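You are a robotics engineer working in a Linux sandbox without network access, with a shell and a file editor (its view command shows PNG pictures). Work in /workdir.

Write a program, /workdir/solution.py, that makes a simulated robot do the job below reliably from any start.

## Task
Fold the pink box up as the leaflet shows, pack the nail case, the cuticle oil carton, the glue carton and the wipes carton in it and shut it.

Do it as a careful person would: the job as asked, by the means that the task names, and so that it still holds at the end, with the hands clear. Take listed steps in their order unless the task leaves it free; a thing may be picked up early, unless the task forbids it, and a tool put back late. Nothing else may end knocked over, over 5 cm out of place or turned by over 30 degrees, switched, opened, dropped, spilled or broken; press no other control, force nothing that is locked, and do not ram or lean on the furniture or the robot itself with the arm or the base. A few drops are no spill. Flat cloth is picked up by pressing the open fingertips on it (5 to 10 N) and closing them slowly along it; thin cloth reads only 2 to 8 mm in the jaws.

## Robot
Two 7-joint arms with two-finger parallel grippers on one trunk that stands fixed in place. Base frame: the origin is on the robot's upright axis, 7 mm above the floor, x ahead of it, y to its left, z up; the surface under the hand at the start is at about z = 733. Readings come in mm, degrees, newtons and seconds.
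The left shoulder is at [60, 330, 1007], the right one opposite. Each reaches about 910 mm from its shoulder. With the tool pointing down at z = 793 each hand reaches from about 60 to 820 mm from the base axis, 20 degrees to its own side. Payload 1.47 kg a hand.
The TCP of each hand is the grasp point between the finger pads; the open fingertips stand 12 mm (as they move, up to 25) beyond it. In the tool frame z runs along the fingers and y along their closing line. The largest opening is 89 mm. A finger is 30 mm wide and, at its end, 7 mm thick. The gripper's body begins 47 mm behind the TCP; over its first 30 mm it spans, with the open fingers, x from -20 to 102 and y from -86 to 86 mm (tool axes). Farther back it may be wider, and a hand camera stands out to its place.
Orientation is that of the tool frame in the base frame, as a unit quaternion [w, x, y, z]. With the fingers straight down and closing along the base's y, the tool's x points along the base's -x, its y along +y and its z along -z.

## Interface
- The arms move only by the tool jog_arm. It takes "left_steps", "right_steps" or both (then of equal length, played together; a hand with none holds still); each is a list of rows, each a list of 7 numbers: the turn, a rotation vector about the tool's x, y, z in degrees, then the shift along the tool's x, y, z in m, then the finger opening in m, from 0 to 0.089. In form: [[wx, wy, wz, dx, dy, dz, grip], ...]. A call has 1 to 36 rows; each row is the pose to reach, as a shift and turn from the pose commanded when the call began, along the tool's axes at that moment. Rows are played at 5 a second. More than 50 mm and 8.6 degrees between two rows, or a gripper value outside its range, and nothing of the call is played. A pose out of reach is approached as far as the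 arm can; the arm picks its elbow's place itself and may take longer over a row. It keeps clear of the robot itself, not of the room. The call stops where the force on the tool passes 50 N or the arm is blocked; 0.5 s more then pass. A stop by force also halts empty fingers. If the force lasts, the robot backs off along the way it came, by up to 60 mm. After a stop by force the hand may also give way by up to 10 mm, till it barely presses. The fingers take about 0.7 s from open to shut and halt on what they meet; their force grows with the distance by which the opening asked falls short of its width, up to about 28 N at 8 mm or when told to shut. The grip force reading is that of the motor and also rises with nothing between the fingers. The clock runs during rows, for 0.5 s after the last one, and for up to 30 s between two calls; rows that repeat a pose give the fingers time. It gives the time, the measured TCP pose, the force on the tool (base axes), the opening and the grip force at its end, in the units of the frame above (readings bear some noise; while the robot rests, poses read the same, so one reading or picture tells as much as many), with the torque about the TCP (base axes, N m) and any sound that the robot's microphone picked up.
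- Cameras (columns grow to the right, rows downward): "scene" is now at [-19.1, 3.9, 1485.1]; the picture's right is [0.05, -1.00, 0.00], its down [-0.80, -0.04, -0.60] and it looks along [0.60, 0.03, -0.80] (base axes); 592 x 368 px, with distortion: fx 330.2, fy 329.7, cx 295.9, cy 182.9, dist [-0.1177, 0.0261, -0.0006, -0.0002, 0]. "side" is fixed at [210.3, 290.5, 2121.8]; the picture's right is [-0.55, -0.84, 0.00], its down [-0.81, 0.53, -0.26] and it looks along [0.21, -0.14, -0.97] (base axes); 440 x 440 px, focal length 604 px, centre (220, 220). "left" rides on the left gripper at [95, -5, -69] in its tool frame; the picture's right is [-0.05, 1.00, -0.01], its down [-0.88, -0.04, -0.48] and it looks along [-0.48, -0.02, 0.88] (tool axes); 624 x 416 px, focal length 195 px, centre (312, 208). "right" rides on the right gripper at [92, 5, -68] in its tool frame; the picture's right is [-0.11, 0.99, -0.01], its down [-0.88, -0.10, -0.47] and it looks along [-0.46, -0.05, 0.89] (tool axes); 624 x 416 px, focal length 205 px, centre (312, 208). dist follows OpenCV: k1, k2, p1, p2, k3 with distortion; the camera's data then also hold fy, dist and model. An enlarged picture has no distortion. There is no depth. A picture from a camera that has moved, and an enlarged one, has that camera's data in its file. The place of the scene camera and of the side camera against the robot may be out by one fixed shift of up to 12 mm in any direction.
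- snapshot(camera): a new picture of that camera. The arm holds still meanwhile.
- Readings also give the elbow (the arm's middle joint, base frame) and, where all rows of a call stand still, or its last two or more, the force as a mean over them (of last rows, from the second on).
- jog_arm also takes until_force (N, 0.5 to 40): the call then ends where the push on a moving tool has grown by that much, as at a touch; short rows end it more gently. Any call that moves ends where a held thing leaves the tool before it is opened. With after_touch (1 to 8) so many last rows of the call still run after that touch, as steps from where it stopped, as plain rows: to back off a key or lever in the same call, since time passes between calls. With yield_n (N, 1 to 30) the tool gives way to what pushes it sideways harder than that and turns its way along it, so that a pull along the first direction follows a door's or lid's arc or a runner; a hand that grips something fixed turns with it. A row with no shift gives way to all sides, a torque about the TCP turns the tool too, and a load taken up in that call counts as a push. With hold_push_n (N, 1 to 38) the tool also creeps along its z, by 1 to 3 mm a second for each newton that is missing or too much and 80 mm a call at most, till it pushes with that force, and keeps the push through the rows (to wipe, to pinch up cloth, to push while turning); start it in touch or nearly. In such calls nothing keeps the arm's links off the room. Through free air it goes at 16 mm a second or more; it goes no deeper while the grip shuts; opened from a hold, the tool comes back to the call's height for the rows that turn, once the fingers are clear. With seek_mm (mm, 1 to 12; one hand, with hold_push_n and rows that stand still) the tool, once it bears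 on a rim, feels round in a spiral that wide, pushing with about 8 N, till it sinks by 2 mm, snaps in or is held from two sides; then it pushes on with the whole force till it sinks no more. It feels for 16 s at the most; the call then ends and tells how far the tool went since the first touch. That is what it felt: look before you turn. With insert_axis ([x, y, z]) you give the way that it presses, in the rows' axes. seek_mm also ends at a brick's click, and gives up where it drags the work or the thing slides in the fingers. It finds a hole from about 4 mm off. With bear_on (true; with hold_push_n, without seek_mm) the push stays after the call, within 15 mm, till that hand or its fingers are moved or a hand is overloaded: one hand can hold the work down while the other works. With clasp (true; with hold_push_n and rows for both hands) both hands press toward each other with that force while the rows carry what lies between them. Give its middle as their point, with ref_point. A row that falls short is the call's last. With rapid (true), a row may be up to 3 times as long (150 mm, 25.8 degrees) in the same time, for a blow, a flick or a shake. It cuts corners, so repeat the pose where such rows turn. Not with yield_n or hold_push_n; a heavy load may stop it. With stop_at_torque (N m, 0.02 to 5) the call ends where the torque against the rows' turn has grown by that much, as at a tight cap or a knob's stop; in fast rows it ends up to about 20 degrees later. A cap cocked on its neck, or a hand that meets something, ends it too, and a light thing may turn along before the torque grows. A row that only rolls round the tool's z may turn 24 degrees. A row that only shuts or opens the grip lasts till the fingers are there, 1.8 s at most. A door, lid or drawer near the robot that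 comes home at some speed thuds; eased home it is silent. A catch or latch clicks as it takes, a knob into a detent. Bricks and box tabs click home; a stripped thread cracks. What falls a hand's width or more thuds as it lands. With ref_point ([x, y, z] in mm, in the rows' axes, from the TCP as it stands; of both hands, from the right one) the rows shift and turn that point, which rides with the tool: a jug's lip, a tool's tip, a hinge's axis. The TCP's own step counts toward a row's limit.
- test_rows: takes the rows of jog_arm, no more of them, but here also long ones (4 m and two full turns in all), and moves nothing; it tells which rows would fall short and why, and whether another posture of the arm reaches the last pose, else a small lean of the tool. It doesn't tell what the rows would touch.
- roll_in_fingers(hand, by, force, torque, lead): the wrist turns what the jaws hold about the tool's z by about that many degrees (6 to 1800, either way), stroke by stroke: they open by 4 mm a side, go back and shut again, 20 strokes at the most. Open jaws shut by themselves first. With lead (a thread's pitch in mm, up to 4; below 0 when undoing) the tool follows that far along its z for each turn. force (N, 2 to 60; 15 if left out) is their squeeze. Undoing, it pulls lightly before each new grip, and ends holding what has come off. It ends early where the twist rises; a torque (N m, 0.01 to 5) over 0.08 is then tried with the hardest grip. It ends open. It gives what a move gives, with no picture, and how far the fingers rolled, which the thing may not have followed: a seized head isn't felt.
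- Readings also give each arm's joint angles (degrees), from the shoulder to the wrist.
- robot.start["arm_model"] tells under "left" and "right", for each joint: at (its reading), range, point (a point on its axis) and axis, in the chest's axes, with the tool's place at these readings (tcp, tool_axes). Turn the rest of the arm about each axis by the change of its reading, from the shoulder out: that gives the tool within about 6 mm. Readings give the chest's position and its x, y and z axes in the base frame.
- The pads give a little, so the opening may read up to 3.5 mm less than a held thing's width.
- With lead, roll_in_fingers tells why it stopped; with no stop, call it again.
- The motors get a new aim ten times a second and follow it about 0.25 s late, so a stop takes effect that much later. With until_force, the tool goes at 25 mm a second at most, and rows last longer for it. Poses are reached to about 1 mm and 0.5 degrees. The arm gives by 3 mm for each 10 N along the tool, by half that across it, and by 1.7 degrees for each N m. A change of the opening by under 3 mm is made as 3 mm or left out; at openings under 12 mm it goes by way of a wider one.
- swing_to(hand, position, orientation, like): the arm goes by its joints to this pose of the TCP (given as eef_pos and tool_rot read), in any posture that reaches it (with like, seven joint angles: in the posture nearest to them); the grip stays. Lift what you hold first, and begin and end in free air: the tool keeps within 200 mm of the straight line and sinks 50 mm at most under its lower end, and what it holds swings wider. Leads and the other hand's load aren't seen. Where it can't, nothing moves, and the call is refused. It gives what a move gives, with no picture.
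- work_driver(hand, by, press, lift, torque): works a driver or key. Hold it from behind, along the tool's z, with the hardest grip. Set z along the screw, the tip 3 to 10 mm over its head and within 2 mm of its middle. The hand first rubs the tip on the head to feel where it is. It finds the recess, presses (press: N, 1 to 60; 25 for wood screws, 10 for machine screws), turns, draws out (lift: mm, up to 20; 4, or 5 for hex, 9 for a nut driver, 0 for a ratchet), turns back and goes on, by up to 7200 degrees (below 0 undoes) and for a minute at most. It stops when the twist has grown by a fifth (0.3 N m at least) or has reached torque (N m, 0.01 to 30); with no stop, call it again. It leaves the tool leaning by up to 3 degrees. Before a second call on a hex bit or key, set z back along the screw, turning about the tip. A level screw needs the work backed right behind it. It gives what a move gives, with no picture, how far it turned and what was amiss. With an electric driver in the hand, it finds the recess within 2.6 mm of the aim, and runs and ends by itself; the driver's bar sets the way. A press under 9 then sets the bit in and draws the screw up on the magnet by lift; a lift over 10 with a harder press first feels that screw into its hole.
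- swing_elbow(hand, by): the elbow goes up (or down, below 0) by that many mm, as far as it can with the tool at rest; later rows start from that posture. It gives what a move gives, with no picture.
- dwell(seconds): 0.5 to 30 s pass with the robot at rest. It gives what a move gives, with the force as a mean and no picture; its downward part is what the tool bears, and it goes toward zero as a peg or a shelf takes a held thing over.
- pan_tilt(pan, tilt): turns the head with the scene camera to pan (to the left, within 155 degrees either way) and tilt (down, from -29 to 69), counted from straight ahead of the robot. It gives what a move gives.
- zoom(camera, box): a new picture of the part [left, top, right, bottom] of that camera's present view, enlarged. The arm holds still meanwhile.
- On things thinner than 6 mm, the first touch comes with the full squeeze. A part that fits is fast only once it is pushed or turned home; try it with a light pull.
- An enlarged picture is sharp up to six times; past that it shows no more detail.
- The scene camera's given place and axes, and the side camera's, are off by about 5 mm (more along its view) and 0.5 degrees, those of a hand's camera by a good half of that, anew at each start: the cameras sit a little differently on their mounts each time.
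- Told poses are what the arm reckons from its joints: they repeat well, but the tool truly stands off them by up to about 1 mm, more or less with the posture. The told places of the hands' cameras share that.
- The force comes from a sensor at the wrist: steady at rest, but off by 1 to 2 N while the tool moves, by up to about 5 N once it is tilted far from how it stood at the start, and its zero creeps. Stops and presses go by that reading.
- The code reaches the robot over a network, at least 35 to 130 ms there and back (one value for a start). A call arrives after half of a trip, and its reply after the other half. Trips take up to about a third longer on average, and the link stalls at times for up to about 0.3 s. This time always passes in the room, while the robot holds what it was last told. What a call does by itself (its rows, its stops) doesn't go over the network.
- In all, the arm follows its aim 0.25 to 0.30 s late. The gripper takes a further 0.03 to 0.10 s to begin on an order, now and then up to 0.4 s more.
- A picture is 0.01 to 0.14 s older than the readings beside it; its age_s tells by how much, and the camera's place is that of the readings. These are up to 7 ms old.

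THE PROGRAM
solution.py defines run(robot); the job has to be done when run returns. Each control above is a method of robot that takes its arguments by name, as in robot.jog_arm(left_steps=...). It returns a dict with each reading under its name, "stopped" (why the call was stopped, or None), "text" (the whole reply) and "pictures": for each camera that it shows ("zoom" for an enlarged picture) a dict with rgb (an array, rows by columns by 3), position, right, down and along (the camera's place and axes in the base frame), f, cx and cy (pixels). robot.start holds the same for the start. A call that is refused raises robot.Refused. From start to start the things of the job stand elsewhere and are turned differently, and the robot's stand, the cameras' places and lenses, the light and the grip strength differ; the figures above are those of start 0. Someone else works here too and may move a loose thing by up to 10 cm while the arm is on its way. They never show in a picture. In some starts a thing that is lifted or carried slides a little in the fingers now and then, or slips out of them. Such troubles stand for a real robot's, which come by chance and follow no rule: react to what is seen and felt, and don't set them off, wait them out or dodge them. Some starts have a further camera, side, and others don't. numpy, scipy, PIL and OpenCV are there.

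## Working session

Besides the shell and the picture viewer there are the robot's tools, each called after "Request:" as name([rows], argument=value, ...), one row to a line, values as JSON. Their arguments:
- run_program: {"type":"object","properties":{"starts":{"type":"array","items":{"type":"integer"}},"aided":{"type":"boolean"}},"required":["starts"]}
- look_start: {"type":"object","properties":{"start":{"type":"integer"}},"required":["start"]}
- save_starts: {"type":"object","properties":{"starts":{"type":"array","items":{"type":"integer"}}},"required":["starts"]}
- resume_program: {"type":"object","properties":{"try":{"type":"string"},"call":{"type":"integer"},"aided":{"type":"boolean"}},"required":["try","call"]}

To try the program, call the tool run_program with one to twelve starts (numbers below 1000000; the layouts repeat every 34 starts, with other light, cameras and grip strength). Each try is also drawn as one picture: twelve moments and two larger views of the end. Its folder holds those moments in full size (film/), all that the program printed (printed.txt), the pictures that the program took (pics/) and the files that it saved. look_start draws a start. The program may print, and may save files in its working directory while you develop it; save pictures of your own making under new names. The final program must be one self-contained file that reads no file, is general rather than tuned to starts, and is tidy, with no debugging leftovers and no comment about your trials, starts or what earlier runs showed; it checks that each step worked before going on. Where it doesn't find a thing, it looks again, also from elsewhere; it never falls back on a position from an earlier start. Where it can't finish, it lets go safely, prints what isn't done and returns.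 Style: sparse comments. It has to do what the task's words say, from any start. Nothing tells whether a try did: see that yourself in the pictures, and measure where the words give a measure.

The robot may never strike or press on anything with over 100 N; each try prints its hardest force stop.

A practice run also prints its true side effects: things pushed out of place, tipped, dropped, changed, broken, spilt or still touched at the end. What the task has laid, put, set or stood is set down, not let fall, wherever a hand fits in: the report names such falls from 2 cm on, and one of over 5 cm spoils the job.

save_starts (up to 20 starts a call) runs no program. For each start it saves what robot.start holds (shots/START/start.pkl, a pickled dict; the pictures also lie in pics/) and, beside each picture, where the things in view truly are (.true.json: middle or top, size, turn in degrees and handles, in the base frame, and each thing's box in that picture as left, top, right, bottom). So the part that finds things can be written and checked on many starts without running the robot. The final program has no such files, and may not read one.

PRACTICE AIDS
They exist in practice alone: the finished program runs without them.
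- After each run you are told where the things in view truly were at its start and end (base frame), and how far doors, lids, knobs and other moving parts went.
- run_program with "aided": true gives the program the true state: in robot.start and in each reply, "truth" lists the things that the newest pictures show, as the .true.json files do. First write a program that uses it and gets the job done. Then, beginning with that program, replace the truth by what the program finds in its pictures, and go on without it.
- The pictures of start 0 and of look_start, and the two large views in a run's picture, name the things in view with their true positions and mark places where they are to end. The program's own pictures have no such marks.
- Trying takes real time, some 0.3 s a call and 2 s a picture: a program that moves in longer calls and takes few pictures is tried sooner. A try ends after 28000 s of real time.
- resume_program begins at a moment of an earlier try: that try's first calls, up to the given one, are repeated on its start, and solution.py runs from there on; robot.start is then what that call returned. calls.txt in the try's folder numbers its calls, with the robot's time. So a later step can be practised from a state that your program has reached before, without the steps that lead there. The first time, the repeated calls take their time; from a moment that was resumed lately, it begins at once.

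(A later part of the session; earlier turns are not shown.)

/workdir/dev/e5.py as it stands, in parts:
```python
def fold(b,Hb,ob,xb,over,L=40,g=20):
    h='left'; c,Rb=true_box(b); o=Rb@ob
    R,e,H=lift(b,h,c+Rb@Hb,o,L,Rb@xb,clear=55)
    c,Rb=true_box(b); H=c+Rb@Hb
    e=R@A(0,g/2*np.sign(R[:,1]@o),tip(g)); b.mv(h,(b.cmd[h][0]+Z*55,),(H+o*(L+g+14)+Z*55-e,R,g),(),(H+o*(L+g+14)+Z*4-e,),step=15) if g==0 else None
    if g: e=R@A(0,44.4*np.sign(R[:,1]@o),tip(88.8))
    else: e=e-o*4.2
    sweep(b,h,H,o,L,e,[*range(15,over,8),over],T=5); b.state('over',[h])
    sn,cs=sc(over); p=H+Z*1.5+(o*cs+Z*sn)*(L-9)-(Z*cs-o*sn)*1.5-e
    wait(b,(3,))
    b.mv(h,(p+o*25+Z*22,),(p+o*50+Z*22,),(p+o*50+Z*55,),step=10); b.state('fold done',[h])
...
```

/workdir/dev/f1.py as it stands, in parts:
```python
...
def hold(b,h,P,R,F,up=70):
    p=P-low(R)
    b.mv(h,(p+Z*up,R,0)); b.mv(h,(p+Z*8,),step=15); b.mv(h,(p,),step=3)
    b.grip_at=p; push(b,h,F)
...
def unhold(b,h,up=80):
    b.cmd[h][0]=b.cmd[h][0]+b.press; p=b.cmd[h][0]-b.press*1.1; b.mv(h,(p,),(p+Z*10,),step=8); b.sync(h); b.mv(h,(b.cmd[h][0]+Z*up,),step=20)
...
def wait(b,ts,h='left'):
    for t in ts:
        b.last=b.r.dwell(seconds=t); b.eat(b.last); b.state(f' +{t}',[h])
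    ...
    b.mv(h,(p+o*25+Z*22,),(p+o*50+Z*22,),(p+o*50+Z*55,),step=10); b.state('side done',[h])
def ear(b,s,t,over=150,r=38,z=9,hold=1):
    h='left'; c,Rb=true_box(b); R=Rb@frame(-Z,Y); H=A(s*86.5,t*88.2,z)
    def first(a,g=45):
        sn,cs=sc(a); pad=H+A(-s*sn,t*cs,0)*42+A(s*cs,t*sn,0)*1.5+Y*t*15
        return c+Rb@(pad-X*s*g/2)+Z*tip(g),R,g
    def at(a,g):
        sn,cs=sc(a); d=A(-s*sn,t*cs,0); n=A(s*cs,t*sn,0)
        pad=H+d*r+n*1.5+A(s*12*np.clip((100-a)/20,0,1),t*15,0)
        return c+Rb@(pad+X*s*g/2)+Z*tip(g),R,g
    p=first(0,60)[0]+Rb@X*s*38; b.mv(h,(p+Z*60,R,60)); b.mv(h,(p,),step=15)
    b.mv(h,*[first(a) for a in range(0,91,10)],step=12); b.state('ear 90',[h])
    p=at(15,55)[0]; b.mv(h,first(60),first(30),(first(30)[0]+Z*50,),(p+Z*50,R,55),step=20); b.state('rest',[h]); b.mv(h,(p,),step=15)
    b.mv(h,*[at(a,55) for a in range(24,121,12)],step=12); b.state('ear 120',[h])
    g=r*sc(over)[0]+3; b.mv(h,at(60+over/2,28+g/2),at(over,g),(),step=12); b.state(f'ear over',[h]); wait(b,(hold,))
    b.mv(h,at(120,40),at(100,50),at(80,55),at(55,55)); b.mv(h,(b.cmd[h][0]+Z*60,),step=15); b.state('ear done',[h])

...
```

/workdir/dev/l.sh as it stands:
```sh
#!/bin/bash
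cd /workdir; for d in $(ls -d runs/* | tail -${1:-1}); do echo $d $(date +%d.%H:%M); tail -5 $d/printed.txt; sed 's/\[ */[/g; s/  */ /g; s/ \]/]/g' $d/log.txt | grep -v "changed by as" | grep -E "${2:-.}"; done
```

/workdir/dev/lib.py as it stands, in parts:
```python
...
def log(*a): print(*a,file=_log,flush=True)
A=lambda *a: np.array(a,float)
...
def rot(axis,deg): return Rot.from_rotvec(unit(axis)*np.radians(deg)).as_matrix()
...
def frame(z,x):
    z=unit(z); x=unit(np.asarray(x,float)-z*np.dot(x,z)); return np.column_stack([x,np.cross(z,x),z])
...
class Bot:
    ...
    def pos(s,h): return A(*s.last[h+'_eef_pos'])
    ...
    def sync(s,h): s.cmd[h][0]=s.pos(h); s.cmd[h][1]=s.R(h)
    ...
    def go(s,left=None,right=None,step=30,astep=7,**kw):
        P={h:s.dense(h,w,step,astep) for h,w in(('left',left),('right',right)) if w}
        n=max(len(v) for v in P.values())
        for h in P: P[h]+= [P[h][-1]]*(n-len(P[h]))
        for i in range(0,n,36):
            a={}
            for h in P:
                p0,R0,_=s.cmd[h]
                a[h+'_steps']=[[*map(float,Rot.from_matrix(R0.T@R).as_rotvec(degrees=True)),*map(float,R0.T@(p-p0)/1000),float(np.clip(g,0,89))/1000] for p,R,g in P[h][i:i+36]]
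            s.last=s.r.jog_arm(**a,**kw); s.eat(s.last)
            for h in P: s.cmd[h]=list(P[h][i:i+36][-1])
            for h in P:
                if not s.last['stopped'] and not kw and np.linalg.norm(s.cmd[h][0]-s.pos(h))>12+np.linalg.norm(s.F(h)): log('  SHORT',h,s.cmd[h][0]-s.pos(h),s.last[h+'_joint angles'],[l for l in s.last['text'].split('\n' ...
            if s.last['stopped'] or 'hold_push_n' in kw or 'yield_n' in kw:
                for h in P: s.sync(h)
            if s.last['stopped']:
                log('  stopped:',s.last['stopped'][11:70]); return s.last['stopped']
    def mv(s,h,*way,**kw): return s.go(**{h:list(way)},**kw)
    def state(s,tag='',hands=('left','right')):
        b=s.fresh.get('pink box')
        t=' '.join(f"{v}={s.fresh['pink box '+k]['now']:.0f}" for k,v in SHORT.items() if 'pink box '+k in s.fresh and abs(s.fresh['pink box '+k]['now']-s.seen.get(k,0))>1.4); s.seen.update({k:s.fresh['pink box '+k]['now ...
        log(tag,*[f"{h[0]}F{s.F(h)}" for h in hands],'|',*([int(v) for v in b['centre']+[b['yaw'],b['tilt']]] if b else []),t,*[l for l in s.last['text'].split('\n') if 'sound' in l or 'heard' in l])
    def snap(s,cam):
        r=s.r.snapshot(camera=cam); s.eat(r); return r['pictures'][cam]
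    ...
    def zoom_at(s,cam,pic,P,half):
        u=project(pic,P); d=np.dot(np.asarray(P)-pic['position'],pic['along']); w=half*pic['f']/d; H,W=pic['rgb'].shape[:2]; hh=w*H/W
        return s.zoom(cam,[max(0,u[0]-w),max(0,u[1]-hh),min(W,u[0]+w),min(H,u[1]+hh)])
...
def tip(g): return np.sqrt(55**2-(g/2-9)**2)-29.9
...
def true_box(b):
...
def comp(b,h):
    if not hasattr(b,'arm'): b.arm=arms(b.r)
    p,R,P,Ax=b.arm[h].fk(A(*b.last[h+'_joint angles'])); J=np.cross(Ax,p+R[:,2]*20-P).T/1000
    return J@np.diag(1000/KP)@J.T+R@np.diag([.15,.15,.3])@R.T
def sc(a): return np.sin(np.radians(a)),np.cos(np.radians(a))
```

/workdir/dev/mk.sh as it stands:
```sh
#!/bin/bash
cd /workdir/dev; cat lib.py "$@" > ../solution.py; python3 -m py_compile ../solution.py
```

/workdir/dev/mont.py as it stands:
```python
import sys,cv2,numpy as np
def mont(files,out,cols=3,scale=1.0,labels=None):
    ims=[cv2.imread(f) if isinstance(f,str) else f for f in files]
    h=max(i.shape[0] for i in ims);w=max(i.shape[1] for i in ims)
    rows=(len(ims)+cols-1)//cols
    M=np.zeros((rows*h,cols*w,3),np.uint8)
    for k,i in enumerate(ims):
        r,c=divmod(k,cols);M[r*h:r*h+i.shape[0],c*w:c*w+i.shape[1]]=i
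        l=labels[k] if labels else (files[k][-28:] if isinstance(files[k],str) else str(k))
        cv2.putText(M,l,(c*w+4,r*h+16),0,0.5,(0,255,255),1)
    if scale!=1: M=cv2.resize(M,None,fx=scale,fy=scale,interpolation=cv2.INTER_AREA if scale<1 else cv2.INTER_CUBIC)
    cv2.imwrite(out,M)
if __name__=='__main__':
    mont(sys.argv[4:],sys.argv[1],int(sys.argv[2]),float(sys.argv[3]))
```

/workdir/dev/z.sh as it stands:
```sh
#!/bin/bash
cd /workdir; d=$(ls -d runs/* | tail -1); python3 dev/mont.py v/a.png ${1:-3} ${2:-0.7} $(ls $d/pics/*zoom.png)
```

Request:
resume_program(try="038_start16", call=126, aided=true)

```text
start 16: the program ran to its end; ended at 317 s after 43 calls; force stops 0; side effects: order box lid is still touched; picture: runs/042_start16/film.png
truly, at the start (base frame, mm): pink box middle [533.0, 101.0, 735.0], turned 6.0 degrees; nail case middle [695.0, -300.0, 747.0], turned -162.0 degrees; pink box inside top [533.0, 103.0, 736.0], turned 6.0 degrees; cuticle oil carton middle [753.0, -262.0, 750.0], turned 113.0 degrees; glue carton middle [776.0, -208.0, 747.0], turned -66.0 degrees; wipes carton middle [824.0, -190.0, 746.0], turned -39.0 degrees; pink box left back ear middle [412.0, 205.0, 735.0], turned to 0.0 degrees (shut 90.0, open 0.0); pink box left side middle [423.0, 90.0, 735.0], turned to 0.0 degrees (shut 90.0, open 0.0); pink box back wall middle [522.0, 216.0, 735.0], turned to -0.0 degrees (shut 90.0, open 0.0); pink box left lid wing middle [410.0, 319.0, 735.0], turned to 0.0 degrees (shut 90.0, open 0.0); pink box left front ear middle [435.0, -27.0, 735.0], turned to -0.0 degrees (shut 90.0, open 0.0); pink box lid middle [511.0, 326.0, 735.0], turned to 0.0 degrees (shut 90.0, open 0.0); pink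 box front wall middle [545.0, -14.0, 735.0], turned to -0.0 degrees (shut 90.0, open 0.0); pink box right back ear middle [632.0, 227.0, 735.0], turned to 0.0 degrees (shut 90.0, open 0.0); pink box right side middle [644.0, 112.0, 735.0], turned to 0.0 degrees (shut 90.0, open 0.0); pink box wall top middle [548.0, -41.0, 735.0], turned to -0.0 degrees (shut 90.0, open 0.0)
truly, at the end (base frame, mm): pink box middle [569.0, 109.0, 735.0], turned 3.0 degrees; nail case middle [695.0, -300.0, 747.0], turned -162.0 degrees; pink box inside top [569.0, 110.0, 737.0], turned 3.0 degrees; cuticle oil carton middle [753.0, -262.0, 750.0], turned 113.0 degrees; glue carton middle [776.0, -208.0, 747.0], turned -66.0 degrees; wipes carton middle [824.0, -190.0, 746.0], turned -39.0 degrees; pink box left lid wing middle [455.0, 332.0, 735.0], turned to 0.5 degrees (shut 90.0, open 0.0); pink box lid middle [556.0, 335.0, 735.0], turned to 0.0 degrees (shut 90.0, open 0.0); pink box back wall middle [562.0, 224.0, 735.0], turned to -0.0 degrees (shut 90.0, open 0.0); pink box right back ear middle [624.0, 207.0, 759.0], turned to 75.9 degrees (shut 90.0, open 0.0); pink box left back ear middle [503.0, 200.0, 759.0], turned to 76.2 degrees (shut 90.0, open 0.0); pink box right lid wing middle [656.0, 344.0, 735.0], turned to 0.1 degrees (shut 90.0, open 0.0); pink box lid flap middle [549.0, 440.0, 735.0], turned to 0.0 degrees (shut 90.0, open 0.0); pink box right side middle [656.0, 114.0, 759.0], turned to 90.0 degrees (shut 90.0, open 0.0); pink box left side middle [483.0, 103.0, 759.0], turned to 89.9 degrees (shut 90.0, open 0.0); pink box inner wall middle [574.0, 24.0, 760.0], turned to 95.2 degrees (shut 90.0, open 0.0)
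truly, parts that move: pink box left back ear turns from 90 (shut) to 0 (open) degrees: 0 at the start, 0 to 76.2 on the way, 76.2 at the end; pink box left side turns from 90 (shut) to 0 (open) degrees: 0 at the start, 0 to 90 on the way, 89.9 at the end; pink box back wall turns from 90 (shut) to 0 (open) degrees: -0 at the start, -0 to -0 on the way, -0 at the end; pink box left lid wing turns from 90 (shut) to 0 (open) degrees: 0 at the start, 0 to 16.1 on the way, 0.5 at the end; pink box left front ear turns from 90 (shut) to 0 (open) degrees: -0 at the start, -0 to -0 on the way, -0 at the end; pink box lid turns from 90 (shut) to 0 (open) degrees: 0 at the start, 0 to 0.1 on the way, 0 at the end; pink box front wall turns from 90 (shut) to 0 (open) degrees: -0 at the start, -0 to 89.4 on the way, 89.4 at the end; pink box right back ear turns from 90 (shut) to 0 (open) degrees: 0 at the start, 0 to 75.9 on the way, 75.9 at the end
```

```bash
cd /workdir && dev/l.sh | head -32; dev/z.sh 2 1 2>/dev/null
```

```text
runs/042_start16 04.14:10
hold [-0.4 -1. -0.8] rF[-1.3 -1.1 14.8] | 536 103 735 6 0 LS=90 RS=90 LB=76 RB=76 IW=95
dragged lF[0.3 0.2 -0.1] rF[-5.9 0. 14.6] | 566 109 735 4 0 
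hold [0.1 -0.3 -1.5] rF[-4.7 -7.7 33.8] | 569 108 735 4 0 
land 1 [-0.1 -0.4 0.6] [0.2 -1.1 3.3]
edge -0.6 z0.4 lF[-3.3 -0.4 5.9] | 569 108 735 4 0 
edge -1.1 z-0.2 lF[-10.2 -0.6 5.9] | 569 108 735 4 0 
edge -2.0 z-0.5 lF[-11.3 0.8 3.2] | 569 108 735 4 0 
0 [3.8 1.6 0.3] lF[-11.2 0.2 0.] rF[-0.5 -4.3 32.5] | 569 108 735 4 0 
1 [4.3 1.9 1.6] lF[-11.2 0. -0.5] rF[-0.5 -4.5 33.2] | 569 109 735 4 0 LW=2
2 [4.3 2. 1.6] lF[-11.2 0.3 -0.7] rF[-0.7 -4.6 33.4] | 569 109 735 3 0 
4 [4.5 2.1 3.6] lF[-10.2 1.3 -1.1] rF[-0.9 -4.8 33.4] | 569 109 735 3 0 LW=5
6 [4.7 2.1 4.9] lF[-10.2 1.1 -1.5] rF[-0.5 -4.4 33.2] | 569 109 735 3 0 LW=7
7 [4.7 1.8 6.1] lF[-9.9 1.2 -1.7] rF[-0.5 -4.3 33.3] | 569 109 735 3 0 LW=9
9 [5. 2. 6.8] lF[-11.1 1.5 -2.] rF[-0.6 -4.6 33.4] | 569 109 735 3 0 
12 [5.4 2. 8.2] lF[-10.6 1.5 -2.4] rF[-0.5 -4.5 33.3] | 569 109 735 3 0 LW=12
14 [5.5 2.1 9.4] lF[-10.4 1.3 -2.6] rF[-0.4 -4.3 33.2] | 569 109 735 3 0 LW=14
17 [6.5 2.1 11.9] lF[-9.6 -0.2 -2.9] rF[-0.4 -4.3 33.3] | 569 109 735 3 0 LW=16
19 [15.6 2.9 17.5] lF[-0.1 0.2 0.1] rF[-0.5 -4.3 33.4] | 569 109 735 3 0 LW=0
22 [15.4 2.4 19.2] lF[0. 0.3 -0.2] rF[-0.4 -4.2 33.2] | 569 109 735 3 0 
25 [16.9 2.4 21.1] lF[0.1 0.1 -0.1] rF[-0.3 -4.4 33.3] | 569 109 735 3 0 
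28 [17.6 3. 22.6] lF[0. 0.1 0.] rF[-0.4 -4.3 33.1] | 569 109 735 3 0 
32 [18.2 2.5 24.3] lF[0. 0.1 0.] rF[-0.3 -4.2 33.1] | 569 109 735 3 0 
35 [19. 3.2 25.9] lF[0.1 0.2 0.1] rF[-0.4 -4.1 33.3] | 569 109 735 3 0 
39 [20.7 2.6 27.6] lF[0.2 0. -0.1] rF[-0.4 -4.3 33.3] | 569 109 735 3 0 
43 [21.7 2.9 28.8] lF[0.1 0.1 -0.2] rF[-0.3 -4.3 33.4] | 569 109 735 3 0 
47 [23.7 3.1 30.7] lF[0.1 0.1 0.1] rF[-0.2 -4.2 33.3] | 569 109 735 3 0 
50 [25.1 3.2 31.6] lF[0.1 0.2 0.] rF[-0.3 -4.3 33.2] | 569 109 735 3 0 
lifted [4.7 1.3 0.6] lF[0.1 0.2 0.] | 569 109 735 3 0 
rest lF[0.1 0. 0.] | 569 109 735 3 0 
```

```bash
cd /workdir && sed -i 's/Rb@xb,clear=55)/Rb@xb,clear=55,N=18,T=5.5)/' dev/e5.py; dev/mk.sh f1.py e5.py
```

```text
(no output)
```

Request:
resume_program(try="038_start16", call=126, aided=true)

```text
start 16: the program ran to its end; ended at 392 s after 65 calls; force stops 0; side effects: order box is still touched; picture: runs/043_start16/film.png
truly, at the start (base frame, mm): pink box middle [533.0, 101.0, 735.0], turned 6.0 degrees; nail case middle [695.0, -300.0, 747.0], turned -162.0 degrees; pink box inside top [533.0, 103.0, 736.0], turned 6.0 degrees; cuticle oil carton middle [753.0, -262.0, 750.0], turned 113.0 degrees; glue carton middle [776.0, -208.0, 747.0], turned -66.0 degrees; wipes carton middle [824.0, -190.0, 746.0], turned -39.0 degrees; pink box left back ear middle [412.0, 205.0, 735.0], turned to 0.0 degrees (shut 90.0, open 0.0); pink box left side middle [423.0, 90.0, 735.0], turned to 0.0 degrees (shut 90.0, open 0.0); pink box back wall middle [522.0, 216.0, 735.0], turned to -0.0 degrees (shut 90.0, open 0.0); pink box left lid wing middle [410.0, 319.0, 735.0], turned to 0.0 degrees (shut 90.0, open 0.0); pink box left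 front ear middle [435.0, -27.0, 735.0], turned to -0.0 degrees (shut 90.0, open 0.0); pink box lid middle [511.0, 326.0, 735.0], turned to 0.0 degrees (shut 90.0, open 0.0); pink box front wall middle [545.0, -14.0, 735.0], turned to -0.0 degrees (shut 90.0, open 0.0); pink box right back ear middle [632.0, 227.0, 735.0], turned to 0.0 degrees (shut 90.0, open 0.0); pink box right side middle [644.0, 112.0, 735.0], turned to 0.0 degrees (shut 90.0, open 0.0); pink box wall top middle [548.0, -41.0, 735.0], turned to -0.0 degrees (shut 90.0, open 0.0)
truly, at the end (base frame, mm): pink box middle [569.0, 110.0, 735.0], turned 4.0 degrees; nail case middle [695.0, -300.0, 747.0], turned -162.0 degrees; pink box inside top [569.0, 112.0, 736.0], turned 4.0 degrees; cuticle oil carton middle [753.0, -262.0, 750.0], turned 113.0 degrees; glue carton middle [776.0, -208.0, 747.0], turned -66.0 degrees; wipes carton middle [824.0, -190.0, 746.0], turned -39.0 degrees; pink box left side middle [483.0, 104.0, 759.0], turned to 89.9 degrees (shut 90.0, open 0.0); pink box right side middle [656.0, 116.0, 759.0], turned to 90.0 degrees (shut 90.0, open 0.0); pink box inner wall middle [575.0, 26.0, 760.0], turned to 95.2 degrees (shut 90.0, open 0.0); pink box left back ear middle [503.0, 200.0, 759.0], turned to 76.2 degrees (shut 90.0, open 0.0); pink box right back ear middle [623.0, 209.0, 759.0], turned to 75.8 degrees (shut 90.0, open 0.0); pink box wall top middle [575.0, 22.0, 783.0], turned to 83.9 degrees (shut 90.0, open 0.0); pink box front wall middle [576.0, 18.0, 759.0], turned to 89.4 degrees (shut 90.0, open 0.0); pink box back wall middle [561.0, 226.0, 735.0], turned to 0.0 degrees (shut 90.0, open 0.0); pink box right front ear middle [633.0, 26.0, 759.0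], turned to 89.6 degrees (shut 90.0, open 0.0); pink box lid flap middle [548.0, 419.0, 754.0], turned to 99.0 degrees (shut 90.0, open 0.0)
truly, parts that move: pink box left back ear turns from 90 (shut) to 0 (open) degrees: 0 at the start, 0 to 76.2 on the way, 76.2 at the end; pink box left side turns from 90 (shut) to 0 (open) degrees: 0 at the start, 0 to 90 on the way, 89.9 at the end; pink box back wall turns from 90 (shut) to 0 (open) degrees: -0 at the start, -0.1 to -0 on the way, 0 at the end; pink box left lid wing turns from 90 (shut) to 0 (open) degrees: 0 at the start, 0 to 161.1 on the way, 91.8 at the end; pink box left front ear turns from 90 (shut) to 0 (open) degrees: -0 at the start, -0 to -0 on the way, -0 at the end; pink box lid turns from 90 (shut) to 0 (open) degrees: 0 at the start, 0 to 0.1 on the way, 0 at the end; pink box front wall turns from 90 (shut) to 0 (open) degrees: -0 at the start, -0 to 89.4 on the way, 89.4 at the end; pink box right back ear turns from 90 (shut) to 0 (open) degrees: 0 at the start, 0 to 75.9 on the way, 75.8 at the end
```

```bash
cd /workdir && dev/l.sh | head -62; dev/z.sh 2 1 2>/dev/null
```

```text
runs/043_start16 04.14:13
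hold [-0.5 -1. -0.7] rF[-0.4 -0.5 14.3] | 536 103 735 6 0 LS=90 RS=90 LB=76 RB=76 IW=95
dragged lF[0.3 0.2 0.] rF[-6.8 -0.9 16.] | 566 109 735 4 0 
hold [-0.2 -0.6 -1.5] rF[-4.2 -7.3 33.8] | 568 108 735 4 0 
land 1 [0.3 0.4 0.4] [0.4 0.5 2.8]
edge -0.5 z0.1 lF[-2.9 -1.2 3.6] | 568 108 735 4 0 
edge -1.0 z-0.7 lF[-11.6 -0.1 8.4] | 568 108 735 4 0 
edge -4.2 z-0.5 lF[-12.5 0.9 2.1] | 569 109 735 4 0 
edge -5.7 z-0.7 lF[-15.9 1.8 3.7] | 570 109 735 3 0 
edge -6.8 z-1.0 lF[-16.2 1.6 1.5] | 570 109 735 3 0 
lifted [8.4 2.2 -0.7] lF[-14.6 0.8 7.9] | 570 109 735 3 0 LW=47
rest lF[0.1 0.1 0.] | 570 109 735 3 0 LW=20
over lF[-0.6 -1.3 4.1] | 570 109 735 3 0 LW=160
 +3 lF[-0.5 -1.3 3.9] | 570 109 735 3 0 
fold done lF[0.4 0. 0.1] | 570 109 735 3 0 LW=92
land 1 [0.8 0.5 -0.] [-0.3 -0.2 1.7]
edge -0.1 z0.1 lF[4.2 0.1 0.1] | 570 109 735 3 0 
edge -0.8 z-0.5 lF[11.3 0.6 1.9] | 570 109 735 3 0 
edge -2.3 z-0.9 lF[13.3 1. 3.] | 570 109 735 3 0 
edge -3.5 z-1.2 lF[15.5 2.1 3.8] | 570 109 735 3 0 
edge -3.8 z-1.2 lF[16.4 2.1 3.6] | 569 109 735 3 0 
lifted [-4.5 0.7 -1.3] lF[14. 3. 6.7] | 569 110 735 4 0 RW=46
rest lF[0.1 0. -0.3] | 569 110 735 4 0 RW=19
over lF[1.2 -0.1 4.3] | 569 110 735 4 0 RW=162
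 +3 lF[1. -0.5 4.] | 569 110 735 4 0 RW=163
fold done lF[0.3 0.2 -0.2] | 569 110 735 4 0 RW=93
land 1 [0.2 0.1 0.4] [-1.7 0.1 3.2]
edge 0.6 z0.3 lF[0.4 3.8 2.3] | 569 110 735 4 0 
edge 0.4 z0.1 lF[1.6 10.8 1.] | 569 110 735 4 0 
edge 0.2 z-0.2 lF[1.8 16.9 2.] | 569 110 735 4 0 
lifted [1.8 -1.6 -0.4] lF[-2.4 13.9 12.] | 569 110 735 4 0 FL=53
rest lF[-0.1 -0.1 0.2] | 569 110 735 4 0 FL=23
over lF[-0.2 1.4 5.3] | 569 110 735 4 0 FL=172
 +3 lF[-0.2 1.2 5.3] | 569 110 735 4 0 
fold done lF[0.4 0.1 0.] | 569 110 735 4 0 FL=99
hold [0.1 -0.5 -0.9] rF[-1.7 -2.4 23.9] | 569 110 735 4 0 RF=90 FW=89 WT=84
end lF[0.4 -0.1 -0.2] rF[-1.7 -2.4 23.9] | 569 110 735 4 0 
```

```bash
cd /workdir && tail -3 runs/043_start16/calls.txt
cat > dev/e6.py <<'E'
def lidpt(a1,a2,s,w=0):
    d=lambda a:A(0,sc(a)[1],sc(a)[0])
    return A(0,91.5,1.5)+48*d(a1)+s*d(a1+a2)+w*d(a1+a2+90)
def run(robot):
    b=Bot(robot); b.snap('scene'); c,Rb=true_box(b); W=lambda *p:c+Rb@A(*p); h='left'; b.press=comp(b,'right')@A(0,0,-25)
    at=lambda a:(W(*(lidpt(a,0,125,28)-X*81)),Rb@rot(X,a-40)@frame(-Z,Y))
    p,R=at(0); b.mv(h,(p-R[:,2]*90,R,30)); b.mv(h,(p,),step=15); b.mv(h,(p,R,0)); b.state('pinch')
    for a in(15,30,45,60): b.mv(h,*[at(x) for x in range(a-12,a+1,3)]); b.state(f'raise {a}',[h])
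    b.mv(h,(None,None,30)); p,R=at(60); b.mv(h,(p-R[:,2]*90,)); b.state('rest',[h])
    R=Rb@frame(-Z,X); e=Rb@Y*44.4-Z*tip(88.8)
    def at(a):
        if a<=90: return W(*(lidpt(a,0,173,-1.5)-Z*12))-e,R,89
        return W(*lidpt(90,a-90,160,-1.5))-e,R,89
    p=at(25)[0]+Rb@Y*40; b.mv(h,(p+Z*130,R,89)); b.mv(h,(p,))
    for a in(45,60,75,90): b.mv(h,*[at(x) for x in range(a-15,a+1,5)]); b.state(f'push {a}',[h])
    unhold(b,'right',90); Rr=Rb@frame(A(0,1,-1),X); b.mv('right',(W(0,-130,130),Rr))
    hold(b,'right',W(0,-90,51),Rr,A(0,0,-22),up=30); b.snap('scene')
    for a in(105,120,135,150,160,170,175,180,182): b.mv(h,*[at(x) for x in (a-2,a)],step=10); b.state(f'push {a}')
    b.zoom_at('scene',b.snap('scene'),W(0,0,20),200); b.state('shut')
    b.mv(h,(b.cmd[h][0]+Z*150,),step=15); b.state('off'); wait(b,(5,)); b.zoom_at('scene',b.snap('scene'),W(0,0,20),200); b.state('end')
E
dev/mk.sh f1.py e6.py
```

```text
189 391.6 s jog_arm
190 391.6 s snapshot
191 391.7 s zoom
```

Request:
resume_program(try="043_start16", call=191, aided=true)

```text
start 16: the program ran to its end; ended at 452 s after 40 calls; force stops 2, the hardest at 56 N; side effects: the hand isn't clear of order box; picture: runs/044_start16/film.png
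truly, at the start (base frame, mm): pink box middle [533.0, 101.0, 735.0], turned 6.0 degrees; nail case middle [695.0, -300.0, 747.0], turned -162.0 degrees; pink box inside top [533.0, 103.0, 736.0], turned 6.0 degrees; cuticle oil carton middle [753.0, -262.0, 750.0], turned 113.0 degrees; glue carton middle [776.0, -208.0, 747.0], turned -66.0 degrees; wipes carton middle [824.0, -190.0, 746.0], turned -39.0 degrees; pink box left back ear middle [412.0, 205.0, 735.0], turned to 0.0 degrees (shut 90.0, open 0.0); pink box left side middle [423.0, 90.0, 735.0], turned to 0.0 degrees (shut 90.0, open 0.0); pink box back wall middle [522.0, 216.0, 735.0], turned to -0.0 degrees (shut 90.0, open 0.0); pink box left lid wing middle [410.0, 319.0, 735.0], turned to 0.0 degrees (shut 90.0, open 0.0); pink box left front ear middle [435.0, -27.0, 735.0], turned to -0.0 degrees (shut 90.0, open 0.0); pink box lid middle [511.0, 326.0, 735.0], turned to 0.0 degrees (shut 90.0, open 0.0); pink box front wall middle [545.0, -14.0, 735.0], turned to -0.0 degrees (shut 90.0, open 0.0); pink box right back ear middle [632.0, 227.0, 735.0], turned to 0.0 degrees (shut 90.0, open 0.0); pink box right side middle [644.0, 112.0, 735.0], turned to 0.0 degrees (shut 90.0, open 0.0); pink box wall top middle [548.0, -41.0, 735.0], turned to -0.0 degrees (shut 90.0, open 0.0)
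truly, at the end (base frame, mm): pink box middle [569.0, 118.0, 735.0], turned 3.0 degrees; nail case middle [695.0, -300.0, 747.0], turned -162.0 degrees; pink box inside top [569.0, 120.0, 736.0], turned 3.0 degrees; cuticle oil carton middle [753.0, -262.0, 750.0], turned 113.0 degrees; glue carton middle [776.0, -208.0, 747.0], turned -66.0 degrees; wipes carton middle [824.0, -190.0, 746.0], turned -39.0 degrees; pink box front wall middle [574.0, 26.0, 759.0], turned to 89.6 degrees (shut 90.0, open 0.0); pink box inner wall middle [574.0, 33.0, 761.0], turned to 101.0 degrees (shut 90.0, open 0.0); pink box wall top middle [574.0, 30.0, 784.0], turned to 77.9 degrees (shut 90.0, open 0.0); pink box left front ear middle [516.0, 26.0, 760.0], turned to 89.9 degrees (shut 90.0, open 0.0); pink box right front ear middle [632.0, 33.0, 760.0], turned to 89.9 degrees (shut 90.0, open 0.0); pink box left side middle [482.0, 113.0, 759.0], turned to 88.6 degrees (shut 90.0, open 0.0); pink box right side middle [656.0, 123.0, 759.0], turned to 88.5 degrees (shut 90.0, open 0.0); pink box left back ear middle [502.0, 209.0, 760.0], turned to 76.2 degrees (shut 90.0, open 0.0); pink box right back ear middle [624.0, 216.0, 760.0], turned to 75.9 degrees (shut 90.0, open 0.0); pink box back wall middle [562.0, 233.0, 742.0], turned to 15.8 degrees (shut 90.0, open 0.0)
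truly, parts that move: pink box left back ear turns from 90 (shut) to 0 (open) degrees: 0 at the start, 0 to 85.8 on the way, 76.2 at the end; pink box left side turns from 90 (shut) to 0 (open) degrees: 0 at the start, 0 to 90 on the way, 88.6 at the end; pink box back wall turns from 90 (shut) to 0 (open) degrees: -0 at the start, -0.1 to 52 on the way, 15.8 at the end; pink box left lid wing turns from 90 (shut) to 0 (open) degrees: 0 at the start, 0 to 161.1 on the way, 90.6 at the end; pink box left front ear turns from 90 (shut) to 0 (open) degrees: -0 at the start, -0 to 89.9 on the way, 89.9 at the end; pink box lid turns from 90 (shut) to 0 (open) degrees: 0 at the start, 0 to 28.3 on the way, 10.9 at the end; pink box front wall turns from 90 (shut) to 0 (open) degrees: -0 at the start, -0 to 89.6 on the way, 89.6 at the end; pink box right back ear turns from 90 (shut) to 0 (open) degrees: 0 at the start, 0 to 85.8 on the way, 75.9 at the end
```

```bash
cd /workdir && dev/l.sh | head -62; dev/z.sh 2 1 2>/dev/null
```

```text
runs/044_start16 04.14:17
pinch lF[0. 0.9 4.9] rF[-1.6 -2.4 24.5] | 569 110 735 4 0 LS=90 RS=90 LB=76 RB=76 WT=84 IW=95 LW=90 FL=99
raise 15 lF[2.7 -2.1 -3.6] | 569 110 735 4 0 BW=12 LID=4
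raise 30 lF[1.7 -3.2 -8.7] | 569 111 735 4 0 RS=88 BW=18 LID=15
raise 45 lF[3.1 -2.8 -13.3] | 569 113 737 4 1 LS=88 LB=79 RB=78 WT=82 IW=98 BW=22 LID=28
raise 60 lF[1.1 -5.8 -11.2] | 569 114 735 3 0 LB=86 RB=86 WT=78 IW=101 BW=52 LID=14
rest lF[0.3 0.3 -0.5] | 569 114 735 3 0 LB=76 RB=76 RF=90 FW=90 BW=11 LID=7
push 45 lF[0.2 0.6 -0.5] | 569 114 735 3 0 BW=16 LID=11
push 60 lF[0.3 0.1 -0.1] | 569 114 735 3 0 
push 75 lF[0.3 0.2 -0.2] | 569 114 735 3 0 
push 90 lF[0.3 0. -0.1] | 569 114 735 3 0 
 SHORT right [4.1 3.1 66.9] [41.4, 45.8, -6.1, 84.1, 37.6, 44.4, 8.0] ['right hand out of reach, approached as far as the arm can: row 3 (row 3: the arm would meet the other arm; short by 16.0 mm and 0.0 degrees)']
 SHORT right [-1.4 -3.3 -15.] [17.0, 26.3, 2.4, 105.9, 59.7, 50.7, -27.0] []
hold [-4.6 -2.8 -33.6] rF[0.2 0.1 -0.1] | 569 118 735 3 0 RW=93
push 105 lF[0.4 0. 0.] rF[0. 0.2 -0.1] | 569 118 735 3 0 
push 120 lF[0.3 0.1 -0.1] rF[0. 0.4 -0.1] | 569 118 735 3 0 
push 135 lF[0.1 0. -0.1] rF[0. 0.3 -0.2] | 569 118 735 3 0 
push 150 lF[0.4 0. -0.1] rF[-0.2 0.3 -0.2] | 569 118 735 3 0 
push 160 lF[-0.6 1.6 11.1] rF[0.6 -2.3 -3.8] | 569 118 735 3 0 
push 170 lF[-6.3 5. 34.6] rF[3.2 -4.5 -8.2] | 569 118 735 3 0 
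push 175 lF[-8.5 5.7 46.6] rF[4.7 -5.5 -11.8] | 569 118 735 3 0 
 stopped: row 2 (left hand): the force on the tool passed its limit a
push 180 lF[-0.3 3.6 3.1] rF[0.2 -2.9 -2.6] | 569 118 735 3 0 
 stopped: row 7 (left hand): the force on the tool passed its limit a
push 182 lF[-0.4 7.3 3.5] rF[-1.2 -3.4 2.4] | 569 118 735 3 0 
shut lF[-0.4 7.3 3.5] rF[-1.2 -3.4 2.4] | 569 118 735 3 0 LF=90
off lF[0. -0.1 -0.1] rF[0. 1.1 2.2] | 569 118 735 3 0 
 +5 lF[0.1 0. -0.] | 569 118 735 3 0 
end lF[0.1 0. -0.] rF[-0. 1.2 2.5] | 569 118 735 3 0 
```

```bash
cd /workdir
python3 - <<'E'
s=open('dev/lib.py').read()
s=s.replace("if 'short' in l]); s.sync(h)","if 'short' in l]); raise SystemExit")
s=s.replace("log('  stopped:',s.last['stopped'][11:70]); return","log('  stopped:',s.last['stopped'][11:70])\n                if 'its limit' in s.last['stopped']: raise SystemExit\n                return")
open('dev/lib.py','w').write(s)
s=open('dev/f1.py').read()
s=s.replace("def ear(b,s,t,over=150,r=38,z=9,hold=1):","def ear(b,s,t,over=150,r=38,z=9,hold=1,again=False):")
s=s.replace("""    p=first(0,60)[0]+Rb@X*s*38; b.mv(h,(p+Z*60,R,60)); b.mv(h,(p,),step=15)
    b.mv(h,*[first(a) for a in range(0,91,10)],step=12); b.state('ear 90',[h])
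    p=at(15,55)[0]; b.mv(h,first(60),first(30),(first(30)[0]+Z*50,),(p+Z*50,R,55),step=20); b.state('rest',[h]); b.mv(h,(p,),step=15)
    b.mv(h,*[at(a,55) for a in range(24,121,12)],step=12)""","""    if again: p=at(55,55)[0]; b.mv(h,(p+Z*60,R,55)); b.mv(h,(p,),step=15)
    else:
      p=first(0,60)[0]+Rb@X*s*38; b.mv(h,(p+Z*60,R,60)); b.mv(h,(p,),step=15)
      b.mv(h,*[first(a) for a in range(0,91,10)],step=12); b.state('ear 90',[h])
      p=at(15,55)[0]; b.mv(h,first(60),first(30),(first(30)[0]+Z*50,),(p+Z*50,R,55),step=20); b.state('rest',[h]); b.mv(h,(p,),step=15)
    b.mv(h,*[at(a,55) for a in range(60 if again else 24,121,12)],step=12)""")
open('dev/f1.py','w').write(s)
s=open('dev/e6.py').read()
s=s.replace("    at=lambda a:(W(","""    unhold(b,'right',20); hold(b,'right',W(0,-10,3),Rb@frame(A(0,0.55,-1),X),A(0,0,-30),up=15); b.snap('scene')
    ear(b,1,1,165,hold=3,again=True); ear(b,-1,1,165,hold=3,again=True); c,Rb=true_box(b)
    at=lambda a:(W(""")
s=s.replace("    unhold(b,'right',90); Rr=Rb@frame(A(0,1,-1),X); b.mv('right',(W(0,-130,130),Rr))","    unhold(b,'right',10); Rr=Rb@frame(A(0,1,-1),X); b.mv('right',(W(0,-70,90),),(W(0,-130,110),Rr))")
open('dev/e6.py','w').write(s)
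E
dev/mk.sh f1.py e6.py
```

```text
(no output)
```

Request:
resume_program(try="043_start16", call=191, aided=true)

```text
start 16: the program ran to its end; ended at 472 s after 53 calls; force stops 1, the hardest at 54 N; side effects: order box front is still touched; picture: runs/045_start16/film.png
truly, at the start (base frame, mm): pink box middle [533.0, 101.0, 735.0], turned 6.0 degrees; nail case middle [695.0, -300.0, 747.0], turned -162.0 degrees; pink box inside top [533.0, 103.0, 736.0], turned 6.0 degrees; cuticle oil carton middle [753.0, -262.0, 750.0], turned 113.0 degrees; glue carton middle [776.0, -208.0, 747.0], turned -66.0 degrees; wipes carton middle [824.0, -190.0, 746.0], turned -39.0 degrees; pink box left back ear middle [412.0, 205.0, 735.0], turned to 0.0 degrees (shut 90.0, open 0.0); pink box left side middle [423.0, 90.0, 735.0], turned to 0.0 degrees (shut 90.0, open 0.0); pink box back wall middle [522.0, 216.0, 735.0], turned to -0.0 degrees (shut 90.0, open 0.0); pink box left lid wing middle [410.0, 319.0, 735.0], turned to 0.0 degrees (shut 90.0, open 0.0); pink box left front ear middle [435.0, -27.0, 735.0], turned to -0.0 degrees (shut 90.0, open 0.0); pink box lid middle [511.0, 326.0, 735.0], turned to 0.0 degrees (shut 90.0, open 0.0); pink box front wall middle [545.0, -14.0, 735.0], turned to -0.0 degrees (shut 90.0, open 0.0); pink box right back ear middle [632.0, 227.0, 735.0], turned to 0.0 degrees (shut 90.0, open 0.0); pink box right side middle [644.0, 112.0, 735.0], turned to 0.0 degrees (shut 90.0, open 0.0); pink box wall top middle [548.0, -41.0, 735.0], turned to -0.0 degrees (shut 90.0, open 0.0)
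truly, at the end (base frame, mm): pink box middle [571.0, 108.0, 735.0], turned 4.0 degrees; nail case middle [695.0, -300.0, 747.0], turned -162.0 degrees; pink box inside top [571.0, 109.0, 736.0], turned 4.0 degrees; cuticle oil carton middle [753.0, -262.0, 750.0], turned 113.0 degrees; glue carton middle [776.0, -208.0, 747.0], turned -66.0 degrees; wipes carton middle [824.0, -190.0, 746.0], turned -39.0 degrees; pink box wall top middle [578.0, 19.0, 783.0], turned to 87.5 degrees (shut 90.0, open 0.0); pink box front wall middle [578.0, 16.0, 759.0], turned to 89.4 degrees (shut 90.0, open 0.0); pink box inner wall middle [577.0, 23.0, 760.0], turned to 91.7 degrees (shut 90.0, open 0.0); pink box left front ear middle [521.0, 16.0, 759.0], turned to 89.6 degrees (shut 90.0, open 0.0); pink box right side middle [658.0, 114.0, 759.0], turned to 90.0 degrees (shut 90.0, open 0.0); pink box left side middle [485.0, 102.0, 759.0], turned to 89.9 degrees (shut 90.0, open 0.0); pink box right back ear middle [625.0, 198.0, 759.0], turned to 94.7 degrees (shut 90.0, open 0.0); pink box left back ear middle [506.0, 189.0, 759.0], turned to 95.5 degrees (shut 90.0, open 0.0); pink box back wall middle [563.0, 223.0, 740.0], turned to 11.8 degrees (shut 90.0, open 0.0); order tray middle [758.0, -241.0, 738.0], turned 43.0 degrees
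truly, parts that move: pink box left back ear turns from 90 (shut) to 0 (open) degrees: 0 at the start, 0 to 166.7 on the way, 95.5 at the end; pink box left side turns from 90 (shut) to 0 (open) degrees: 0 at the start, 0 to 89.9 on the way, 89.9 at the end; pink box back wall turns from 90 (shut) to 0 (open) degrees: -0 at the start, -0 to 11.8 on the way, 11.8 at the end; pink box left lid wing turns from 90 (shut) to 0 (open) degrees: 0 at the start, 0 to 91.8 on the way, 90.1 at the end; pink box left front ear turns from 90 (shut) to 0 (open) degrees: -0 at the start, -0 to 89.6 on the way, 89.6 at the end; pink box lid turns from 90 (shut) to 0 (open) degrees: 0 at the start, -3.2 to 3.5 on the way, -3.2 at the end; pink box front wall turns from 90 (shut) to 0 (open) degrees: -0 at the start, -0 to 89.6 on the way, 89.4 at the end; pink box right back ear turns from 90 (shut) to 0 (open) degrees: 0 at the start, 0 to 165.5 on the way, 94.7 at the end
```

```bash
cd /workdir && dev/l.sh | head -62; dev/z.sh 2 1 2>/dev/null
```

```text
runs/045_start16 04.14:20
hold [-0.1 0.1 -0.8] rF[-2.6 -1.1 29.4] | 570 107 735 4 0 LS=90 RS=90 LB=76 RB=76 LF=90 FW=89 WT=84 IW=95 FL=99
ear 120 lF[0.1 0.4 -0.2] | 570 107 735 4 0 RB=121 RW=93
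ear over lF[1.2 1. 0.5] | 570 107 735 4 0 RB=166
 +3 lF[1.8 0.6 1.] | 570 107 735 4 0 
ear done lF[0.1 0.1 -0.1] | 570 107 735 4 0 RB=95
ear 120 lF[0.7 0.6 -0.3] | 570 107 735 4 0 LB=122 LW=92
ear over lF[0.8 0.3 -0.4] | 570 107 735 4 0 LB=167
 +3 lF[0.8 0.1 -0.2] | 570 107 735 4 0 
ear done lF[0.4 0. -0.3] | 570 107 735 4 0 LB=96
pinch lF[0.3 0.4 5.] rF[-2.3 -0.8 29.9] | 570 107 735 4 0 LW=90
raise 15 lF[0.9 0.6 -2.2] | 570 107 735 4 0 LID=4
raise 30 lF[1.2 -2.6 -5.6] | 570 107 735 4 0 
raise 45 lF[0.9 -2.3 -6.] | 570 107 735 4 0 
raise 60 lF[0.1 -1.7 -9.] | 570 107 735 4 0 LID=1
rest lF[0.3 0.2 -0.4] | 570 107 735 4 0 BW=11
push 45 lF[0.2 0. -0.2] | 570 107 735 4 0 LID=-3
push 60 lF[0.4 -0.3 -0.1] | 570 107 735 4 0 
push 75 lF[0.3 -0.3 0.] | 570 107 735 4 0 
push 90 lF[0.4 0.3 -0.1] | 570 107 735 4 0 
hold [0. 0. -1.1] rF[-1.3 -0.8 20.8] | 570 107 735 4 0 
push 105 lF[0.4 -0.1 0.] rF[-1.2 -0.6 21.2] | 570 107 735 4 0 
push 120 lF[0.2 0.2 0.] rF[-1.2 -0.5 21.2] | 570 107 735 4 0 
push 135 lF[0.3 -0.2 -0.1] rF[-1.4 -0.8 21.5] | 570 107 735 4 0 
push 150 lF[-2.9 1.8 16.1] rF[0.5 -2.1 20.2] | 570 107 735 4 0 
push 160 lF[-11. 8.9 36.6] rF[0. -9. 17.9] | 571 107 740 4 3 WT=86 IW=94
 stopped: row 3 (left hand): the force on the tool passed its limit a
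```

```bash
cd /workdir && tail -42 runs/045_start16/calls.txt | tr '\n' ';' | sed 's/jog_arm//g'; ls runs/045_start16/film; python3 -c "
import cv2;print(cv2.imread('runs/039_start16/film/00_231s.png').shape)"
```

```text
203 406.2 s ;204 407.6 s ;205 411.1 s dwell;206 412.5 s ;207 414.0 s ;208 416.1 s ;209 417.5 s ;210 419.4 s ;211 420.6 s ;212 424.2 s dwell;213 425.5 s ;214 426.9 s ;215 428.9 s ;216 430.7 s ;217 431.6 s ;218 433.2 s ;219 434.8 s ;220 436.4 s ;221 437.9 s ;222 438.9 s ;223 440.1 s ;224 443.5 s ;225 445.0 s ;226 446.6 s ;227 448.0 s ;228 449.4 s ;229 450.7 s ;230 452.5 s ;231 453.4 s ;232 456.0 s ;233 457.5 s ;234 459.3 s ;235 460.5 s ;236 461.6 s ;237 462.8 s ;238 462.9 s snapshot;239 464.4 s ;240 466.0 s ;241 467.6 s ;242 469.2 s ;243 470.6 s ;244 471.7 s ;00_392s.png
01_392s.png
02_392s.png
03_400s.png
04_400s.png
05_424s.png
06_424s.png
07_447s.png
08_447s.png
09_463s.png
10_463s.png
11_472s.png
(400, 640, 3)
```

```bash
cd /workdir && cat > dev/e7.py <<'E'
def lidpt(a1,a2,s,w=0):
    d=lambda a:A(0,sc(a)[1],sc(a)[0])
    return A(0,91.5,1.5)+48*d(a1)+s*d(a1+a2)+w*d(a1+a2+90)
def run(robot):
    b=Bot(robot); S=b.snap('scene'); c,Rb=true_box(b); W=lambda *p:c+Rb@A(*p); h='left'; b.cmd[h][2]=0
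    at=lambda a:(W(*(lidpt(a,0,125,28)-X*81)),Rb@rot(X,a-40)@frame(-Z,Y))
    b.cmd[h][:2]=at(0)
    for a in(15,30,45,60):
        b.mv(h,*[at(x) for x in range(a-12,a+1,3)]); log(b.last['left_ft_torque'],b.last['left_opening'],b.pos(h)-at(a)[0],list(b.fresh)); b.zoom_at('scene',S,W(0,170,60),160); b.state(f'raise {a}',[h]);log(list(b.fresh))
    b.mv(h,(None,None,30)); p,R=at(60); b.mv(h,(p-R[:,2]*90,)); b.zoom_at('scene',S,W(0,170,60),160);b.state('rest',[h])
E
dev/mk.sh f1.py e7.py
```

```text
(no output)
```

Request:
resume_program(try="045_start16", call=217, aided=true)

```text
start 16: the program ran to its end; ended at 441 s after 12 calls; force stops 0; side effects: order box is still touched; order box roll is still touched; picture: runs/046_start16/film.png
truly, at the start (base frame, mm): pink box middle [533.0, 101.0, 735.0], turned 6.0 degrees; nail case middle [695.0, -300.0, 747.0], turned -162.0 degrees; pink box inside top [533.0, 103.0, 736.0], turned 6.0 degrees; cuticle oil carton middle [753.0, -262.0, 750.0], turned 113.0 degrees; glue carton middle [776.0, -208.0, 747.0], turned -66.0 degrees; wipes carton middle [824.0, -190.0, 746.0], turned -39.0 degrees; pink box left back ear middle [412.0, 205.0, 735.0], turned to 0.0 degrees (shut 90.0, open 0.0); pink box left side middle [423.0, 90.0, 735.0], turned to 0.0 degrees (shut 90.0, open 0.0); pink box back wall middle [522.0, 216.0, 735.0], turned to -0.0 degrees (shut 90.0, open 0.0); pink box left lid wing middle [410.0, 319.0, 735.0], turned to 0.0 degrees (shut 90.0, open 0.0); pink box left front ear middle [435.0, -27.0, 735.0], turned to -0.0 degrees (shut 90.0, open 0.0); pink box lid middle [511.0, 326.0, 735.0], turned to 0.0 degrees (shut 90.0, open 0.0); pink box front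 wall middle [545.0, -14.0, 735.0], turned to -0.0 degrees (shut 90.0, open 0.0); pink box right back ear middle [632.0, 227.0, 735.0], turned to 0.0 degrees (shut 90.0, open 0.0); pink box right side middle [644.0, 112.0, 735.0], turned to 0.0 degrees (shut 90.0, open 0.0); pink box wall top middle [548.0, -41.0, 735.0], turned to -0.0 degrees (shut 90.0, open 0.0)
truly, at the end (base frame, mm): pink box middle [570.0, 107.0, 735.0], turned 4.0 degrees; nail case middle [695.0, -300.0, 747.0], turned -162.0 degrees; pink box inside top [570.0, 109.0, 736.0], turned 4.0 degrees; cuticle oil carton middle [753.0, -262.0, 750.0], turned 113.0 degrees; glue carton middle [776.0, -208.0, 747.0], turned -66.0 degrees; wipes carton middle [824.0, -190.0, 746.0], turned -39.0 degrees; pink box inner wall middle [576.0, 23.0, 760.0], turned to 95.1 degrees (shut 90.0, open 0.0); pink box front wall middle [576.0, 16.0, 759.0], turned to 89.3 degrees (shut 90.0, open 0.0); pink box wall top middle [576.0, 19.0, 783.0], turned to 84.0 degrees (shut 90.0, open 0.0); pink box left side middle [484.0, 102.0, 759.0], turned to 89.9 degrees (shut 90.0, open 0.0); pink box right side middle [657.0, 113.0, 759.0], turned to 90.0 degrees (shut 90.0, open 0.0); pink box left front ear middle [519.0, 15.0, 759.0], turned to 89.6 degrees (shut 90.0, open 0.0); pink box right front ear middle [633.0, 23.0, 759.0], turned to 89.6 degrees (shut 90.0, open 0.0); pink box left back ear middle [505.0, 189.0, 759.0], turned to 95.5 degrees (shut 90.0, open 0.0); pink box right back ear middle [624.0, 197.0, 759.0], turned to 94.8 degrees (shut 90.0, open 0.0); pink box back wall middle [563.0, 222.0, 741.0], turned to 13.4 degrees (shut 90.0, open 0.0)
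truly, parts that move: pink box left back ear turns from 90 (shut) to 0 (open) degrees: 0 at the start, 0 to 166.7 on the way, 95.5 at the end; pink box left side turns from 90 (shut) to 0 (open) degrees: 0 at the start, 0 to 89.9 on the way, 89.9 at the end; pink box back wall turns from 90 (shut) to 0 (open) degrees: -0 at the start, -0 to 13.4 on the way, 13.4 at the end; pink box left lid wing turns from 90 (shut) to 0 (open) degrees: 0 at the start, 0 to 91.8 on the way, 90 at the end; pink box left front ear turns from 90 (shut) to 0 (open) degrees: -0 at the start, -0 to 89.6 on the way, 89.6 at the end; pink box lid turns from 90 (shut) to 0 (open) degrees: 0 at the start, 0 to 3.4 on the way, 1 at the end; pink box front wall turns from 90 (shut) to 0 (open) degrees: -0 at the start, -0 to 89.5 on the way, 89.3 at the end; pink box right back ear turns from 90 (shut) to 0 (open) degrees: 0 at the start, 0 to 165.5 on the way, 94.8 at the end
```

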